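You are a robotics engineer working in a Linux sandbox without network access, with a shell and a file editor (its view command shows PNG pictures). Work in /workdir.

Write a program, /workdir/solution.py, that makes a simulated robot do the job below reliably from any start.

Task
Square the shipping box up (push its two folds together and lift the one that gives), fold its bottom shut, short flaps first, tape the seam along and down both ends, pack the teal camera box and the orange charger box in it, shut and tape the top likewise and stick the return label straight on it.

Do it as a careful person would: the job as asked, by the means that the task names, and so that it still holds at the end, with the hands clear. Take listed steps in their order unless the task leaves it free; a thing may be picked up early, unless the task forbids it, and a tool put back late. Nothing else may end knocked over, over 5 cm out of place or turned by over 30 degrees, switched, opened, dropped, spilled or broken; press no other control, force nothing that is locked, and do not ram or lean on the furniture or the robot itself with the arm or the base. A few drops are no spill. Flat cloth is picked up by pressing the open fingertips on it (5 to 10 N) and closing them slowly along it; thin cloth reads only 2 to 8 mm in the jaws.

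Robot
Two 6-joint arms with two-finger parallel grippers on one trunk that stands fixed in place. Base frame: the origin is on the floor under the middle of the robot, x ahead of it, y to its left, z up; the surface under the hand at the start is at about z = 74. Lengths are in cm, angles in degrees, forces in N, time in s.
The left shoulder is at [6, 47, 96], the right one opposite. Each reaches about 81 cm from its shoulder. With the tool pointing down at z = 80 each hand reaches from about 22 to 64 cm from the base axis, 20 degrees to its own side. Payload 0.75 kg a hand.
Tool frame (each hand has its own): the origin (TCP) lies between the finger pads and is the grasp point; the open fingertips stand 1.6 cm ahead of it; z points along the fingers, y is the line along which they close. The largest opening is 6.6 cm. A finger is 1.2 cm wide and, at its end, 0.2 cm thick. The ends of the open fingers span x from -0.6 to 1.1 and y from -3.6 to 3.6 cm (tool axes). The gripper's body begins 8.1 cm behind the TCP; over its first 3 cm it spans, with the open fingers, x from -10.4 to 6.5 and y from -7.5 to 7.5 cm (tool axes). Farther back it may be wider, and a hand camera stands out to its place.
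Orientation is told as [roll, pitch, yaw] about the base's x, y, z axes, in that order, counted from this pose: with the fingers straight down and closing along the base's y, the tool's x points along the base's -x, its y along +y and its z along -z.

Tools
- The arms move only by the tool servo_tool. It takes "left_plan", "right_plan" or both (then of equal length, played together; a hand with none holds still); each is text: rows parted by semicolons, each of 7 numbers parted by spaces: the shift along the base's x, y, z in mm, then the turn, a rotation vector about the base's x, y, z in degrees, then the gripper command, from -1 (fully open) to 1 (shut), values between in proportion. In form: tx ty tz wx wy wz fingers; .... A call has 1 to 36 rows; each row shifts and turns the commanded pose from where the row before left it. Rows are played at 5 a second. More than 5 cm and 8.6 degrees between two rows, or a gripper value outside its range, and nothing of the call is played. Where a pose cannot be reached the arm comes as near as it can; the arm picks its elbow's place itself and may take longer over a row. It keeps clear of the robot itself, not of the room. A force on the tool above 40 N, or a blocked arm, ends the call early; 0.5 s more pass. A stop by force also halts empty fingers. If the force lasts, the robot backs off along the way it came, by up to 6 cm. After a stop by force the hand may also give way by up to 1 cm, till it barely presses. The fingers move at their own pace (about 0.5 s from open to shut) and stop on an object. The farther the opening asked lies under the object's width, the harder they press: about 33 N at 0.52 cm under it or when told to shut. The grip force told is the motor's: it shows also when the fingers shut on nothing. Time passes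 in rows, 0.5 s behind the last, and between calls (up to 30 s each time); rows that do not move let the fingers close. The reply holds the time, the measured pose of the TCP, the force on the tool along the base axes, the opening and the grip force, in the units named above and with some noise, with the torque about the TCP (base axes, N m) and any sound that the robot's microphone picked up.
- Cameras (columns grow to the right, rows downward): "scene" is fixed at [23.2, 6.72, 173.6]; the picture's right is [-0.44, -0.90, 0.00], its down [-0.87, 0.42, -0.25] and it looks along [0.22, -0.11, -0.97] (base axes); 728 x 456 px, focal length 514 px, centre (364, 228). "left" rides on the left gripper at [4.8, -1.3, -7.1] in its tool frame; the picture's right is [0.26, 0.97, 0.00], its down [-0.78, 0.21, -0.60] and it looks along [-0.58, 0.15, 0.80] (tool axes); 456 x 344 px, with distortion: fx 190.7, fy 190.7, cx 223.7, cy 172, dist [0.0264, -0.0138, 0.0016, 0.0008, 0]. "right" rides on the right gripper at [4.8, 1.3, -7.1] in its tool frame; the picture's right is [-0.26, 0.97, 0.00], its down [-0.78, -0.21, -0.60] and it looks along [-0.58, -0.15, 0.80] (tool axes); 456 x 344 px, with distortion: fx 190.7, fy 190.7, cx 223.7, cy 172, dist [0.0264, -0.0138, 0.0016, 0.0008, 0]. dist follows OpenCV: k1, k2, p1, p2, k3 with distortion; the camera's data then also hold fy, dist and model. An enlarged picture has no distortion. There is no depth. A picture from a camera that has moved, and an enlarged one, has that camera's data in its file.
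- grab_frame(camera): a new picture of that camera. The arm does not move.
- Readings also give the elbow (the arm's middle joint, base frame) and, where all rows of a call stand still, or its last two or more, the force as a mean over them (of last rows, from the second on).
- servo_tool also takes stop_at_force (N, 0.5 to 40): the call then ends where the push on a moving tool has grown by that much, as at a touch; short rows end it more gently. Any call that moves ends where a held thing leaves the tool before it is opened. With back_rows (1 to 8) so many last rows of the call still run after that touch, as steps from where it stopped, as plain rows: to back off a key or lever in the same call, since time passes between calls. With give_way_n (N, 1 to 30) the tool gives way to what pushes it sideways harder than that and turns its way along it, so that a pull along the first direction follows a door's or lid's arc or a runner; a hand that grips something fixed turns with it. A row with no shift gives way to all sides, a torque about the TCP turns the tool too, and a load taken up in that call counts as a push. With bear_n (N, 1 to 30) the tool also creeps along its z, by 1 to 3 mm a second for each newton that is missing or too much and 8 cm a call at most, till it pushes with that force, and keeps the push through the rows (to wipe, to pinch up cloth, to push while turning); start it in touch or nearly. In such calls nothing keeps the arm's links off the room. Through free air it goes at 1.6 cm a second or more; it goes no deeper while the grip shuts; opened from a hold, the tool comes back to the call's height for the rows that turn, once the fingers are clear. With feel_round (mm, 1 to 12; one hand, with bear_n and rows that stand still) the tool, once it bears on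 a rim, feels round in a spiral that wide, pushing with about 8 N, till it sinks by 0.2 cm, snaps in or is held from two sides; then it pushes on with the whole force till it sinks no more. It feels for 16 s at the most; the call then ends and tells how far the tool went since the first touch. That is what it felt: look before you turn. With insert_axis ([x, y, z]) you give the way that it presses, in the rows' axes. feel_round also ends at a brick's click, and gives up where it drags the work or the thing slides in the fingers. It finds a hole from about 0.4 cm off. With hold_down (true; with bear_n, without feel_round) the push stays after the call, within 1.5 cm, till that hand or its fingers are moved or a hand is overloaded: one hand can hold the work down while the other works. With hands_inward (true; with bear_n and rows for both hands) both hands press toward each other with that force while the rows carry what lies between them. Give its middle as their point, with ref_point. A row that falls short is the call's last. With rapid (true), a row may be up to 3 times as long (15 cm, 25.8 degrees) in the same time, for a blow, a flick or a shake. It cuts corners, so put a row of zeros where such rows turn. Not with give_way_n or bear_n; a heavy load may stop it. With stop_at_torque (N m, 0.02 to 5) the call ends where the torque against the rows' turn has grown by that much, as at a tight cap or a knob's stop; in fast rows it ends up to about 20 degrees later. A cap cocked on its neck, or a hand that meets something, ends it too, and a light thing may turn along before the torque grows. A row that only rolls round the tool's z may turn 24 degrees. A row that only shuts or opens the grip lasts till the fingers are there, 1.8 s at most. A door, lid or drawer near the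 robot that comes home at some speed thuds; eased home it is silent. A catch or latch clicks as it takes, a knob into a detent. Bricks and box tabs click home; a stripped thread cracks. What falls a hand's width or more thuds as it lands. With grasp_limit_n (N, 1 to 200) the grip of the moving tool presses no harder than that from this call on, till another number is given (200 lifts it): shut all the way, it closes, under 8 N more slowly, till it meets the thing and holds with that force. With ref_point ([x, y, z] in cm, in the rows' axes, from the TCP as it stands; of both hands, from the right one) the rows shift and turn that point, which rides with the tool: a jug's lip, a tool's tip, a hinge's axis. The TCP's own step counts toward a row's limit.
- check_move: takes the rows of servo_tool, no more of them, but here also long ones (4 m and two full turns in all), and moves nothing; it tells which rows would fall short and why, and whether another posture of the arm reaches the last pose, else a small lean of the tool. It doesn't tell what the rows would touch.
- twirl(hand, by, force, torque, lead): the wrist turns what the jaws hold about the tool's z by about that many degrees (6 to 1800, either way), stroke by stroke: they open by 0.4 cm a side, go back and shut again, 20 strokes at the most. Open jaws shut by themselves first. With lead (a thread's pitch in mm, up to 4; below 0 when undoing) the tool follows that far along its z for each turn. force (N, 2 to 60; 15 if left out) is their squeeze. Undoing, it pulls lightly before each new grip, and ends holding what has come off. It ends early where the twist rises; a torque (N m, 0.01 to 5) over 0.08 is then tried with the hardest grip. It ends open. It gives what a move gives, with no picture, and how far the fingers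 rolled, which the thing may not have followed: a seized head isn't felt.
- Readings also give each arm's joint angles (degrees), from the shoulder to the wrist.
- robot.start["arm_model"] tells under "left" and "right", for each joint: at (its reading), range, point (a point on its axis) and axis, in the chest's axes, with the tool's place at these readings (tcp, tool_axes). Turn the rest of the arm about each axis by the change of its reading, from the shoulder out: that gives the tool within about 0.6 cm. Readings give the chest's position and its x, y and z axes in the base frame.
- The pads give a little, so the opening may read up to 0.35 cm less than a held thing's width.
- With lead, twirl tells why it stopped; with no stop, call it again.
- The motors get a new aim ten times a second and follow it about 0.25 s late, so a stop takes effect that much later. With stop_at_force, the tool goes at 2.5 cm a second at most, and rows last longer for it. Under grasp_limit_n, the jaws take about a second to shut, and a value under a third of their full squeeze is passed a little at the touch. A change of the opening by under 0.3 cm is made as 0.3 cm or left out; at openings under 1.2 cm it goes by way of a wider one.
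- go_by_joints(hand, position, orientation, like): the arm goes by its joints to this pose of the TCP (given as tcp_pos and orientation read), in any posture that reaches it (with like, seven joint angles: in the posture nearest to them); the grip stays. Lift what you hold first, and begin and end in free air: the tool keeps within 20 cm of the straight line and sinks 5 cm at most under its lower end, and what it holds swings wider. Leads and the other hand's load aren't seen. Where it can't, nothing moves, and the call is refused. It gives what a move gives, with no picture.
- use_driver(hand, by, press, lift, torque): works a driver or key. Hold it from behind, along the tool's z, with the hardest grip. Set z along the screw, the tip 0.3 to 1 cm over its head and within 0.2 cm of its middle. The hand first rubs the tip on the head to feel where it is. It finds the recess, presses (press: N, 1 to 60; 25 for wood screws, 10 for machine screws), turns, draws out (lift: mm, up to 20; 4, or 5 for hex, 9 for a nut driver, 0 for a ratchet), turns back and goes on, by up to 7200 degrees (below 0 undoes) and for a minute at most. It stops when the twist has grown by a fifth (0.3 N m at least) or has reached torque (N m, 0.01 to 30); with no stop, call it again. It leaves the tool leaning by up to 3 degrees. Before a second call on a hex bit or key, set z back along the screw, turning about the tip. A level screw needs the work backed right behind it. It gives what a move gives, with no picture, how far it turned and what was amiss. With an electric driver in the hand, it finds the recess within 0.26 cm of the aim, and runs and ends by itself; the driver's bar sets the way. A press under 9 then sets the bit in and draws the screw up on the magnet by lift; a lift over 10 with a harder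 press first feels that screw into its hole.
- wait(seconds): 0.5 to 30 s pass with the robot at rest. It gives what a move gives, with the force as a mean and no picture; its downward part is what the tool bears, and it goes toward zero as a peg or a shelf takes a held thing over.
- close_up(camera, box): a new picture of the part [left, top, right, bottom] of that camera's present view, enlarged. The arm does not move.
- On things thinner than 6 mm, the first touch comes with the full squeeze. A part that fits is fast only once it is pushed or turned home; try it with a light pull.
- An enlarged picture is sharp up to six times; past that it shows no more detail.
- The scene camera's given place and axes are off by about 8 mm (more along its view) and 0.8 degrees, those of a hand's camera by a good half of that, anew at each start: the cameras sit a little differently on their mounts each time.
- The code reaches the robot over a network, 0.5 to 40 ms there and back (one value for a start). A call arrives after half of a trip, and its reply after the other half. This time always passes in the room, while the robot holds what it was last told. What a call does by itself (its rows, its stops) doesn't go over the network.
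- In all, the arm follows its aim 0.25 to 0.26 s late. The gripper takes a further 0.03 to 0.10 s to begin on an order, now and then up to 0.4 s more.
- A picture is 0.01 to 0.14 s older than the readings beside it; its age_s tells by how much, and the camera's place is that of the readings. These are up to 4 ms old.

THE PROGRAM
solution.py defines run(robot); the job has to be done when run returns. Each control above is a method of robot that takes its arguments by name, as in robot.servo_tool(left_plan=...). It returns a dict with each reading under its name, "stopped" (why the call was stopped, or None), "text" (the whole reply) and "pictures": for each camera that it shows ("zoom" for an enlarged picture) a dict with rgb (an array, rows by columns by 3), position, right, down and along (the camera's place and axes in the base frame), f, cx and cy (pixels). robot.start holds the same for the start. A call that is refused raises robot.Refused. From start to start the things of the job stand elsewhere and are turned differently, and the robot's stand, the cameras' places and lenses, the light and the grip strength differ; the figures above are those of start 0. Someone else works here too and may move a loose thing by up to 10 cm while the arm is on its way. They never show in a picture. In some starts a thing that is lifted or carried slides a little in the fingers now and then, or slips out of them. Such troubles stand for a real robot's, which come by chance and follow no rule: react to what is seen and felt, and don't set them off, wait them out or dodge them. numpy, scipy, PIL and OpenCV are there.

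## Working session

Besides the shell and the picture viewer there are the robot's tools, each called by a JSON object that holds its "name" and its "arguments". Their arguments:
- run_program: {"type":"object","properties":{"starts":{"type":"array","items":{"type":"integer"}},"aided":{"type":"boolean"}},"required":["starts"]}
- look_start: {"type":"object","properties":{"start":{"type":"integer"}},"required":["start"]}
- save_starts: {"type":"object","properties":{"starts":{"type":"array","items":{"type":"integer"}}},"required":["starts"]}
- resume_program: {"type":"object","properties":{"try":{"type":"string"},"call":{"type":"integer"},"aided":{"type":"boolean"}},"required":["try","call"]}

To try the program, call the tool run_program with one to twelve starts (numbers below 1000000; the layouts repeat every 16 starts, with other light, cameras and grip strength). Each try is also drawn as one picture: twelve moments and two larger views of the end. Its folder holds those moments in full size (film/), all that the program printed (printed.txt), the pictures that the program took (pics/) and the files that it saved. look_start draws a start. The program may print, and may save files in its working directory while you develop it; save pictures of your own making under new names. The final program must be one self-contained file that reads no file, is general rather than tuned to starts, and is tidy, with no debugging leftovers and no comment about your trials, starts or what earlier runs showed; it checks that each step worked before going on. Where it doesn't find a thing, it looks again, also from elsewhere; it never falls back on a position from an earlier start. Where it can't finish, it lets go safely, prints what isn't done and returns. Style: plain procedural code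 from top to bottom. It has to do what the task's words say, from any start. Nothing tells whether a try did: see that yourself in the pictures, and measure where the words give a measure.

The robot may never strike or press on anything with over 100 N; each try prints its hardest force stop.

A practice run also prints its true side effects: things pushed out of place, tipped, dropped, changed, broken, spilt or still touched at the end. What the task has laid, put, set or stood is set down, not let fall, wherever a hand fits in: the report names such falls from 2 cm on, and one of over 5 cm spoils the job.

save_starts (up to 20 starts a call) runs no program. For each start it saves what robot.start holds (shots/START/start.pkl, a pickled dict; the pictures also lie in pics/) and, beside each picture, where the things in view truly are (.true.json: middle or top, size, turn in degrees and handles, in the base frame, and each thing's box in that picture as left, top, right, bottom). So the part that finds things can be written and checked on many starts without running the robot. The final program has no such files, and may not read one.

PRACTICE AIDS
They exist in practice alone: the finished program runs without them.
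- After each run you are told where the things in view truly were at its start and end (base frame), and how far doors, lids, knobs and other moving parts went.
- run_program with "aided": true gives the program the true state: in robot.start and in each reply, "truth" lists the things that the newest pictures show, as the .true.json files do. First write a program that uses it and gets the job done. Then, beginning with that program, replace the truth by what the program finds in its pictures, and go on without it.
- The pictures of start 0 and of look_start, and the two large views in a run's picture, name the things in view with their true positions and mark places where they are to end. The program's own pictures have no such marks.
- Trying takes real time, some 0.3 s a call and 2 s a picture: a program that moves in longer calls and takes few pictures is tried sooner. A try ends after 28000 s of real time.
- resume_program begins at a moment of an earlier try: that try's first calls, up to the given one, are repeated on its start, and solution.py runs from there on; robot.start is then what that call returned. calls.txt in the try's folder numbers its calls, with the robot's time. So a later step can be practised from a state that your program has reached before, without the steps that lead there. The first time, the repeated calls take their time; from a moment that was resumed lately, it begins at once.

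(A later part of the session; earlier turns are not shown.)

```bash
cd /workdir && ./l 072 125 | grep -v '^\[[0-9]*\] [LR] p='; ./m 072 2 1.0 'p*_[zl]*'
```

```text
== 072_start3
[180] T c=41.7 -18.5 87.1 yaw=-11 tilt=90 bF=91 bK=88 bL=95 bR=98 wK=88 wL=92
[188] gun phi=-103 pry=-0 h=2.5 0.2 -0.0 roller=64.5 -45.9 76.9 w=2.17 F=-0 1 6
[190] gun phi=-104 pry=-0 h=2.5 0.4 0.1 roller=62.3 -46.0 77.0 w=2.17 F=1 -0 -10
[192] gun phi=-102 pry=-1 h=2.5 0.5 0.1 roller=58.3 -44.9 76.2 w=2.17 F=-10 2 -0
[194] gun phi=-101 pry=-0 h=2.6 0.4 0.1 roller=52.7 -41.3 75.4 w=2.17 F=0 -0 3
[196] gun phi=-101 pry=0 h=2.6 0.3 0.2 roller=53.2 -41.3 87.3 w=2.17 F=2 -2 -11
MARK gun 196 t= 349.7
MARK beside 197 t= 354.5
[199] read -12.0 -0.2 -5.7 s,v,z= -12.4 1.0 12.2 Tz=-0.35 psi=82 pry=-0 F= -17 8 -9 box 41.7 -18.5 87.1 -11.0 90.6 87.7
[201] read -11.2 -0.1 -4.4 s,v,z= -12.6 1.3 13.4 Tz=-0.75 psi=81 pry=2 F= -8 1 -12 box 41.7 -18.5 87.1 -11.0 90.6 87.7
[203] read -11.9 -0.2 -5.1 s,v,z= -12.5 1.3 12.8 Tz=-0.31 psi=81 pry=0 F= -14 5 -7 box 41.7 -18.5 87.1 -11.0 90.6 87.7
[205] read -10.3 0.1 -4.5 s,v,z= -12.5 1.6 13.2 Tz=-0.84 psi=81 pry=5 F= -8 2 -13 box 41.7 -18.5 87.1 -11.0 90.6 87.7
[207] read -11.8 1.3 -4.7 s,v,z= -12.6 2.7 13.0 Tz=-0.28 psi=81 pry=1 F= -12 7 -4 box 41.7 -18.5 87.1 -11.0 90.6 87.7
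[209] read -10.7 1.2 -4.5 s,v,z= -12.5 2.6 13.1 Tz=-0.76 psi=81 pry=3 F= -8 1 -13 box 41.7 -18.5 87.1 -11.0 90.6 87.7
[211] read -11.9 -1.6 -5.8 s,v,z= -12.7 0.5 11.7 Tz=-0.37 psi=81 pry=1 F= -18 8 -10 box 41.7 -18.5 87.1 -11.0 90.6 87.7
[213] read -10.6 -1.3 -4.4 s,v,z= -12.5 0.8 13.0 Tz=-0.80 psi=81 pry=4 F= -9 2 -13 box 41.6 -18.5 87.1 -11.0 90.6 87.7
[215] read -11.8 -0.2 -5.1 s,v,z= -12.6 1.8 12.3 Tz=-0.28 psi=81 pry=0 F= -14 6 -6 box 41.7 -18.5 87.1 -11.0 90.6 87.7
[217] read -9.3 0.2 -4.6 s,v,z= -12.6 2.4 12.6 Tz=-0.82 psi=80 pry=7 F= -8 1 -12 box 41.6 -18.5 87.1 -11.0 90.6 87.7
[219] read -9.2 0.1 -2.2 s,v,z= -12.6 2.2 14.9 Tz=-0.83 psi=80 pry=8 F= -6 1 -12 box 41.6 -18.5 87.1 -11.0 90.6 87.7
[221] read -9.2 0.3 0.0 s,v,z= -12.6 2.4 17.2 Tz=-0.78 psi=80 pry=8 F= -8 3 -11 box 41.6 -18.5 87.1 -11.0 90.6 87.7
[223] read -11.7 -0.4 0.2 s,v,z= -12.6 2.2 17.4 Tz=-0.07 psi=81 pry=1 F= -14 7 -9 box 41.6 -18.5 87.1 -11.0 90.6 87.7
[225] read -9.5 -0.3 2.5 s,v,z= -10.2 2.3 19.8 Tz=0.06 psi=79 pry=0 F= -4 1 8 box 41.7 -18.3 87.1 -11.0 90.6 90.5
[227] read -6.7 -0.4 2.4 s,v,z= -7.6 2.3 19.8 Tz=-0.32 psi=75 pry=1 F= -8 5 8 box 41.7 -18.3 87.1 -11.0 90.6 90.5
MARK aside 228 t= 390.8
[230] read -3.1 -0.0 2.3 s,v,z= -4.5 2.3 19.7 Tz=-0.51 psi=66 pry=1 F= -9 5 4 box 41.7 -18.1 87.1 -11.0 53.5 90.5
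[232] read 1.3 -0.1 2.0 s,v,z= -0.4 1.7 19.7 Tz=-0.65 psi=57 pry=2 F= -9 5 1 box 41.8 -17.9 87.1 -11.0 52.8 90.5
[234] read 5.5 -0.0 1.8 s,v,z= 3.8 1.5 19.7 Tz=-0.64 psi=48 pry=2 F= -6 7 2 box 41.8 -17.9 87.1 -11.0 51.7 90.5
[236] read 8.8 -0.0 1.6 s,v,z= 6.9 1.5 19.7 Tz=-0.65 psi=40 pry=2 F= -4 5 -1 box 41.8 -17.8 87.1 -11.0 51.2 90.5
MARK top 236 t= 404.4
[238] read 9.4 0.0 1.6 s,v,z= 7.7 1.6 19.6 Tz=-0.60 psi=41 pry=1 F= -7 9 -1 box 41.8 -17.8 87.1 -11.0 51.2 90.5
[240] read 9.9 0.1 1.6 s,v,z= 8.1 1.7 19.6 Tz=-0.61 psi=40 pry=2 F= -6 7 -2 box 41.8 -17.8 87.1 -11.0 51.2 90.5
[242] read 10.6 0.1 1.6 s,v,z= 8.8 1.6 19.6 Tz=-0.58 psi=40 pry=2 F= -6 8 -2 box 41.8 -17.8 87.1 -11.0 51.2 90.5
[244] read 11.2 0.1 1.6 s,v,z= 9.5 1.8 19.6 Tz=-0.63 psi=41 pry=1 F= -6 8 -2 box 41.8 -17.8 87.1 -11.0 51.2 90.5
[246] read 11.8 -0.1 1.6 s,v,z= 10.0 1.8 19.6 Tz=-0.60 psi=40 pry=2 F= -6 8 -2 box 41.8 -17.8 87.1 -11.0 50.9 90.5
[248] read 12.4 -0.0 1.6 s,v,z= 10.6 1.6 19.6 Tz=-0.59 psi=40 pry=2 F= -5 8 -2 box 41.8 -17.8 87.1 -11.0 50.7 90.5
[250] read 12.9 0.0 1.6 s,v,z= 11.0 1.7 19.7 Tz=-0.63 psi=40 pry=2 F= -5 8 -2 box 41.8 -17.8 87.1 -11.0 50.7 90.5
[252] read 15.1 -0.4 0.0 s,v,z= 14.0 1.5 17.3 Tz=0.24 psi=47 pry=-1 F= -4 5 -6 box 41.8 -17.8 87.1 -11.0 50.7 90.5
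[254] read 11.7 0.4 0.4 s,v,z= 12.8 2.3 15.9 Tz=0.91 psi=49 pry=-8 F= 6 -7 -2 box 41.8 -17.8 87.1 -11.0 50.7 90.5
[255] >> heard: rip, snap
[256] read 11.5 0.1 -1.7 s,v,z= 12.7 2.0 13.8 Tz=0.80 psi=48 pry=-9 F= 4 1 3 box 41.8 -17.8 87.1 -11.0 50.7 90.5
[258] read 11.4 0.3 -3.7 s,v,z= 12.6 2.0 11.7 Tz=0.73 psi=47 pry=-9 F= 3 1 3 box 41.8 -17.8 87.1 -11.0 49.7 90.4
MARK down 258 t= 419.0
[260] read 11.6 0.3 -3.8 s,v,z= 13.0 1.6 11.6 Tz=0.65 psi=52 pry=-9 F= 6 1 -12 box 41.9 -17.9 87.1 -11.0 48.4 90.4
[262] read 11.7 0.3 -3.7 s,v,z= 13.3 1.6 11.9 Tz=0.70 psi=56 pry=-9 F= 8 3 -9 box 42.0 -17.9 87.1 -11.0 46.9 90.4
[264] read 11.9 0.2 -3.7 s,v,z= 13.8 1.3 12.1 Tz=0.82 psi=61 pry=-9 F= 8 2 -7 box 42.1 -18.0 87.1 -11.0 45.9 90.4
[266] read 12.0 0.3 -3.5 s,v,z= 14.3 1.4 12.5 Tz=0.75 psi=67 pry=-9 F= 8 1 -7 box 42.1 -18.0 87.1 -11.0 45.4 90.4
[268] read 12.1 0.2 -3.4 s,v,z= 14.7 1.4 13.0 Tz=0.74 psi=72 pry=-10 F= 10 -2 -3 box 42.1 -18.0 87.1 -11.0 45.0 90.4
[270] read 12.1 0.2 -3.2 s,v,z= 14.9 1.4 13.4 Tz=0.79 psi=77 pry=-10 F= 13 -5 5 box 42.2 -17.9 87.1 -11.0 44.7 90.5
MARK taped 271 t= 433.1
[275] gun phi=-103 pry=-0 h=1.8 0.2 -0.2 roller=65.5 -45.4 76.9 w=2.18 F=2 0 9
[280] T c=42.0 -18.1 87.1 yaw=-11 tilt=90 bF=43 bK=29 bL=95 bR=92 wL=91
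(array([ 43.56, -10.1 ,  74.  ]), array([-0.98,  0.19, -0.  ]), array([ 0.19,  0.98, -0.  ]))
MARK done 280 t= 456.2
[292] >> stopped in row 3 (right hand): the force on the tool passed its limit at 40 N (the readings are from after the stop)
ABORT
```

View /workdir/pics/m.png

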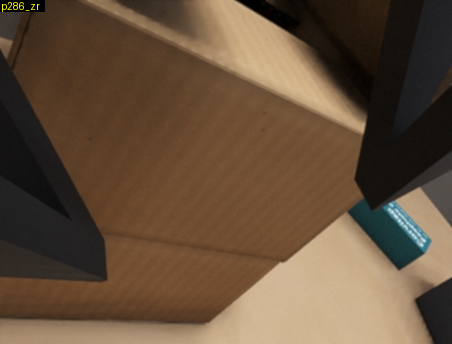

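```bash
cd /workdir && ls dev && wc -l dev/*.py && cat dev/core.py
```

```text
core.py
dbg.py
e1.py
e10.py
e11.py
e12.py
e13.py
e14.py
e15.py
e16.py
e17.py
e18.py
e19.py
e2.py
e20.py
e21.py
e22.py
e23.py
e24.py
e25.py
e26.py
e27.py
e28.py
e29.py
e3.py
e30.py
e31.py
e32.py
e33.py
e34.py
e35.py
e36.py
e37.py
e38.py
e4.py
e5.py
e6.py
e7.py
e8.py
e9.py
lib0.py
ov.py
steps.py
stub.py
sub.py
t_cal.py
t_cal2.py
t_cal3.py
t_fit.py
t_fk.py
t_gun.py
t_gun2.py
t_gun3.py
t_gun4.py
t_gun5.py
t_lay.py
t_reach.py
t_stiff.py
t_tilt.py
t_top.py
truecam.py
   335 dev/core.py
   126 dev/dbg.py
    17 dev/e1.py
    15 dev/e10.py
    26 dev/e11.py
    18 dev/e12.py
    35 dev/e13.py
    10 dev/e14.py
    50 dev/e15.py
    17 dev/e16.py
    11 dev/e17.py
    20 dev/e18.py
     9 dev/e19.py
    15 dev/e2.py
     6 dev/e20.py
     4 dev/e21.py
    16 dev/e22.py
     4 dev/e23.py
     4 dev/e24.py
    17 dev/e25.py
    39 dev/e26.py
     7 dev/e27.py
     5 dev/e28.py
    18 dev/e29.py
    24 dev/e3.py
     8 dev/e30.py
    17 dev/e31.py
    10 dev/e32.py
    12 dev/e33.py
     5 dev/e34.py
    10 dev/e35.py
    10 dev/e36.py
    11 dev/e37.py
     8 dev/e38.py
    15 dev/e4.py
    18 dev/e5.py
    17 dev/e6.py
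    19 dev/e7.py
    21 dev/e8.py
    19 dev/e9.py
   187 dev/lib0.py
    15 dev/ov.py
   344 dev/steps.py
    29 dev/stub.py
     9 dev/sub.py
    73 dev/t_cal.py
    19 dev/t_cal2.py
    21 dev/t_cal3.py
    20 dev/t_fit.py
     8 dev/t_fk.py
    33 dev/t_gun.py
    30 dev/t_gun2.py
    19 dev/t_gun3.py
    22 dev/t_gun4.py
    18 dev/t_gun5.py
    22 dev/t_lay.py
    28 dev/t_reach.py
    11 dev/t_stiff.py
    12 dev/t_tilt.py
    13 dev/t_top.py
    33 dev/truecam.py
  2014 total
import math

import cv2
import numpy as np
from scipy import ndimage, optimize
from scipy.spatial.transform import Rotation

HANDS = ('left', 'right')
SIDE = {'left': 1, 'right': -1}
X, Y, Z = np.eye(3)
DOWN = np.diag([-1., 1., -1.])
FREE = np.zeros(3)
EMPTY = (0., FREE, FREE)                    # a hand's load: its weight, its middle and the point that it pushes with
OPEN, SHUT = -1., 1.
TIP = 1.6                                   # fingertips ahead of the TCP
UPPER, FORE, WRIST, CRANK = 30.585, 30., 20., 11.23
LOWEST = np.array([-175, -104, 2, -175, -105, -175.])
HIGHEST = np.array([175, 70, 178, 175, 126, 175.])
HOME = np.array([15., -19., 102.])                   # shoulder and elbow angles of an arm held high at its side
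FRICTION = np.array([.2, .48, .48, .2, .24, .2])     # degrees that a moving joint trails its aim
SAG = np.array([0, .02, .012, .02, .02, 0])          # degrees per cm of lever under gravity
GIVE = np.array([.5, .27, .21, .7, .45, 5.]) / 100     # degrees that a joint yields per N cm
S = {}                                      # what the program knows at the moment


# ---------------------------------------------------------------- geometry

def sin(a):
    return np.sin(np.radians(a))


def cos(a):
    return np.cos(np.radians(a))


def unit(v):
    return np.array(v, float) / np.linalg.norm(v)


def wrap(a, period=360.):
    return (a + period / 2) % period - period / 2


def heading(a):
    return np.array([cos(a), sin(a), 0.])


def bearing(v):
    return math.degrees(math.atan2(v[1], v[0]))


def turn(axis, degrees):
    x, y, z = unit(axis)
    k = np.array([[0, -z, y], [z, 0, -x], [-y, x, 0]])
    return np.eye(3) + sin(degrees) * k + (1 - cos(degrees)) * k @ k


def turn_between(a, b):
    return Rotation.from_matrix(b @ a.T).as_rotvec(degrees=True)


def tool(z, x=None, y=None):
    """Tool axes with the fingers along z, and the tool's x or y as near as can be to the one given."""
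    z = unit(z)
    if x is None:
        x = np.cross(y, z)
    x = unit(x - z * (np.array(x) @ z))
    return np.column_stack([x, np.cross(z, x), z])


def at_tip(point, axes):
    return np.array(point, float) - TIP * axes[:, 2]


def gap(width):
    return 1 - 2 * width / 6.6


# ---------------------------------------------------------------- arms

def chain(hand, q):
    """Joint points, joint axes, TCP and tool axes at these joint angles."""
    s = SIDE[hand]
    shoulder = S['shoulder'][hand]
    m = turn(Z, -s * q[0])
    axes = [-s * Z, m[:, 1], m[:, 1]]
    elbow = shoulder + UPPER * m @ [sin(q[1] + CRANK), 0, cos(q[1] + CRANK)]
    m = m @ turn(Y, q[1] + q[2])
    axes.append(-s * m[:, 2])
    wrist = elbow + FORE * m[:, 2]
    m = m @ turn(Z, -s * q[3])
    axes.append(m[:, 1])
    m = m @ turn(Y, q[4])
    axes.append(-s * m[:, 2])
    m = m @ turn(Z, -s * q[5])
    return np.array([shoulder, shoulder, elbow, wrist, wrist, wrist]), np.array(axes), wrist + WRIST * m[:, 2], m


def solve(hand, pos, axes, near=None):
    """Joint angles for a pose: the posture nearest to near, else both postures; None where it is out of reach."""
    s = SIDE[hand]
    d = pos - WRIST * axes[:, 2] - S['shoulder'][hand]
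    reach = np.linalg.norm(d)
    if reach > UPPER + FORE - .1:
        return None
    slope = math.degrees(math.acos(d[2] / reach))
    q1 = slope - CRANK - math.degrees(math.acos((UPPER ** 2 + reach ** 2 - FORE ** 2) / (2 * UPPER * reach)))
    q2 = slope - q1 + math.degrees(math.acos((FORE ** 2 + reach ** 2 - UPPER ** 2) / (2 * FORE * reach)))
    m = (turn(Z, bearing(d)) @ turn(Y, q1 + q2)).T @ axes
    q3, q4, q5 = -s * bearing(m[:, 2]), math.degrees(math.acos(np.clip(m[2, 2], -1, 1))), -s * bearing([-m[2, 0], m[2, 1]])
    both = np.array([[-s * bearing(d), q1, q2, q3, q4, q5], [-s * bearing(d), q1, q2, wrap(q3 + 180), -q4, wrap(q5 + 180)]])
    if near is None:
        return both
    both = near + wrap(both - near)
    return both[np.abs(both - near).sum(1).argmin()]


def slack(q):
    """How many degrees the joints stay from their ends."""
    return -99. if q is None else min((q - LOWEST).min(), (HIGHEST - q).min(), q[2] - 14)


def between(a, b, part):
    return a[0] + (b[0] - a[0]) * part, Rotation.from_rotvec(turn_between(a[1], b[1]) * part, degrees=True).as_matrix() @ a[1]


def trace(hand, poses, q):
    """The least slack of the joints on the way through these poses, beginning in posture q."""
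    least = slack(q)
    for a, b in zip(poses, poses[1:]):
        count = 1 + int(max(np.linalg.norm(b[0] - a[0]) / 3, np.linalg.norm(turn_between(a[1], b[1])) / 8))
        for k in range(count):
            q, last = solve(hand, *between(a, b, (k + 1) / count), q), q
            if q is None:
                return -99.
            least = min(least, slack(q), 45 - np.abs(q - last).max())
    return least


def posture(hand, poses):
    """The posture at the first of these poses from which the arm gets through them best, and its slack."""
    both = solve(hand, *poses[0][:2])
    if both is None:
        return None, -99.
    slacks = [trace(hand, poses, q) for q in both]
    best = np.argmax([min(least, 12) - .01 * np.abs(q - S['joints'][hand]).sum() for q, least in zip(both, slacks)])
    return both[best], slacks[best]


def leaning(hand, tip, axes):
    """These tool axes, leant toward the shoulder as far as it takes to bring the fingertips to tip."""
    about = np.cross(tip - S['shoulder'][hand], Z)
    for angle in range(0, 70, 2):
        leant = turn(about, angle) @ axes
        if posture(hand, [(at_tip(tip, leant), leant)])[1] > 3:
            return leant
    return axes


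def joints(hand):
    return np.delete(np.array(S['now'][hand + '_joint angles'], float), 2) + S['offset'][hand]


def pose(hand):
    """The TCP and the tool axes, put right by what is known of the joints' zero points."""
    q = joints(hand)
    (pos, axes), true, read = reading(hand), chain(hand, q)[2:], chain(hand, q - S['offset'][hand])[2:]
    return pos + true[0] - read[0], true[1] @ read[1].T @ axes


def call(name, **arguments):
    reply = getattr(S['robot'], name)(**arguments)
    if 'left_tcp_pos' in reply:
        S['now'] = reply
    return reply


def aim_for(hand, pos, axes, push):
    """The command that brings a soft arm to this pose and makes it push there with this force."""
    last = S['joints'][hand]
    q = solve(hand, pos, axes, last)
    if q is None:
        return pos, axes
    points, joint_axes, tcp, m = chain(hand, q)
    weight, middle, nose = S['load'][hand]
    own, load, levers = (np.cross(joint_axes, tcp + m @ at - points) for at in (FREE, middle, nose))
    change = q - last + .3 * GIVE * (levers @ (push - S['push'][hand]))
    S['joints'][hand], S['push'][hand] = q, push
    S['lead'][hand] = np.clip(S['lead'][hand] + 3 * change, -FRICTION, FRICTION)
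    return chain(hand, q - S['offset'][hand] + S['lead'][hand] + SAG * own[:, 2] + GIVE * (levers @ push + weight * load[:, 2]))[2:]


def resync(hand):
    """After a stop the commanded pose is the one that is read."""
    S['aim'][hand], S['goal'][hand], S['joints'][hand] = reading(hand), pose(hand), joints(hand)
    S['lead'][hand], S['push'][hand] = np.zeros(6), FREE


def row_to(hand, pos, axes, grip, push):
    aim = aim_for(hand, pos, axes, push)
    shift, twist = aim[0] - S['aim'][hand][0], turn_between(S['aim'][hand][1], aim[1])
    part = min(1., 4.95 / max(np.linalg.norm(shift), 1e-9), 8.5 / max(np.linalg.norm(twist), 1e-9))
    S['aim'][hand] = (S['aim'][hand][0] + part * shift,
                      Rotation.from_rotvec(part * twist, degrees=True).as_matrix() @ S['aim'][hand][1])
    S['goal'][hand], S['grip'][hand] = (pos, axes), grip
    return ' '.join('%.3f' % v for v in (*(10 * part * shift), *(part * twist), grip))


def move(step=3.5, twist=7., left=None, right=None, **options):
    """Take one hand or both through lists of (TCP, axes, grip, push); what is None or left out stays as it is."""
    ways = {hand: way for hand, way in zip(HANDS, (left, right)) if way}
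    last = {hand: (*S['goal'][hand], S['grip'][hand], S['push'][hand]) for hand in ways}
    rows = []
    for i in range(max(len(way) for way in ways.values())):
        ends, count = {}, 1
        for hand, way in ways.items():
            given = (*way[min(i, len(way) - 1)], None, None, None)
            ends[hand] = [old if new is None else new for old, new in zip(last[hand], given)]
            count = max(count, np.linalg.norm(ends[hand][0] - last[hand][0]) / step,
                        np.linalg.norm(turn_between(last[hand][1], ends[hand][1])) / twist,
                        np.linalg.norm(ends[hand][3] - last[hand][3]) / 4)
        count = math.ceil(count - 1e-6)
        for k in range(1, count + 1):
            rows.append({hand: (*between(last[hand], end, k / count), end[2], last[hand][3] + (end[3] - last[hand][3]) * k / count)
                         for hand, end in ends.items()})
        last = ends
    for first in range(0, len(rows), 36):
        reply = call('servo_tool', **{hand + '_plan': ';'.join(row_to(hand, *row[hand]) for row in rows[first:first + 36])
                                      for hand in ways}, **options)
        if reply['stopped'] or 'out of reach' in reply['text']:
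            for hand in ways:
                resync(hand)
            break
    return reply


def go(hand, pos=None, axes=None, grip=None, push=None, **options):
    return move(**{hand: [(pos, axes, grip, push)]}, **options)


def shift(hand, by, **options):
    return go(hand, S['goal'][hand][0] + by, **options)


def set_grip(hand, grip, rows=3, **options):
    return move(**{hand: [(None, None, grip)] * rows}, **options)


def force(hand):
    return np.array(S['now'][hand + '_contact_force'], float)


def touch(hand, way=-Z, reach=4., step=.25):
    """Feel along this way in short steps till the hand is held up; gives the TCP there, or None."""
    behind, borne = [], []
    for _ in range(int(reach / step)):
        stopped = shift(hand, step * way)['stopped']
        behind.append((S['goal'][hand][0] - pose(hand)[0]) @ way)
        borne.append(-force(hand) @ way)
        if stopped or borne[-1] > 20 or (behind[-1] - min(behind) > .25 and borne[-1] > max(min(borne) + 4, 10)):
            go(hand, S['goal'][hand][0] - way * behind[-1])
            return S['goal'][hand][0]
    return None


def swing(hand, q):
    """At the high place, turn the wrist to these angles; a flip is made by the joints, with the wrist nearly straight."""
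    twist, bend, roll = S['joints'][hand][3:]
    if bend * q[4] < 0 or abs(twist - q[3]) > 100:
        zero = S['offset'][hand]
        glide(**{hand: np.append(HOME, (twist, zero[4] + math.copysign(15, bend), roll))})
        for bent in (12, 6, 20):
            like = np.append(HOME, (q[3], zero[4] + math.copysign(bent, q[4]), q[5])) - zero
            pos, axes = chain(hand, like)[2:]
            try:
                call('go_by_joints', hand=hand, position=pos.tolist(), like=np.insert(like, 2, 0).tolist(),
                     orientation=Rotation.from_matrix(axes @ DOWN).as_euler('xyz', degrees=True).tolist())
                break
            except S['robot'].Refused as e:
                print('refused', bent, hand, f1((twist, bend, roll)), f1(q[3:]), str(e)[:100]); D['n'] += 1
        resync(hand)
    glide(**{hand: np.append(HOME, q[3:])})


def begin(robot):
    start = robot.start
    S.update(robot=robot, now=start, aim={}, goal={}, joints={}, lead={}, push={}, grip=dict.fromkeys(HANDS, OPEN))
    S['shoulder'] = {hand: np.array(start['chest position']) + start['arm_model'][hand]['point'][1] for hand in HANDS}
    S['offset'] = dict.fromkeys(HANDS, np.zeros(6))
    S['load'] = dict.fromkeys(HANDS, EMPTY)
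    S['scene'] = start['pictures']['scene']
    for hand in HANDS:
        resync(hand)


def glide(**targets):
    """Take the arms to these joint angles, each joint turning evenly."""
    count = max(math.ceil(np.abs(q - S['joints'][hand]).max() / 12) for hand, q in targets.items())
    ways = {hand: [chain(hand, S['joints'][hand] + (q - S['joints'][hand]) * (k + 1) / count)[2:] for k in range(count)]
            for hand, q in targets.items() if np.abs(q - S['joints'][hand]).max() > 1}
    if ways:
        move(**ways, step=4.5, twist=8)


def park(*hands):
    glide(**{hand: np.append(HOME, S['joints'][hand][3:]) for hand in hands})


def ready(**ways):
    """By way of the high place at their sides, bring hands to the first of these poses, in the posture that suits the rest."""
    postures = {hand: posture(hand, way)[0] for hand, way in ways.items()}
    park(*ways)
    for hand, q in postures.items():
        swing(hand, q)
    glide(**postures)


def reading(hand):
    """The TCP and the tool axes as they are read."""
    now = S['now']
    return (np.array(now[hand + '_tcp_pos'], float),
            Rotation.from_euler('xyz', now[hand + '_orientation'], degrees=True).as_matrix() @ DOWN)


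def plough(hand, poses, most=12., close=.8):
    """Go through these poses against something that resists, pushing the harder the farther the hand stays behind."""
    for pos, axes in poses:
        for _ in range(4):
            points, joint_axes, tcp, _ = chain(hand, S['joints'][hand])
            levers = np.cross(joint_axes, tcp - points)
            softness = levers.T @ (np.radians(GIVE)[:, None] * levers) + .1 * np.eye(3)
            push = S['push'][hand] + np.linalg.solve(softness, S['goal'][hand][0] - pose(hand)[0])
            go(hand, pos, axes, push=push * min(1, most / np.linalg.norm(push)), step=1.)
            if np.linalg.norm(pos - pose(hand)[0]) < close:
                break
```

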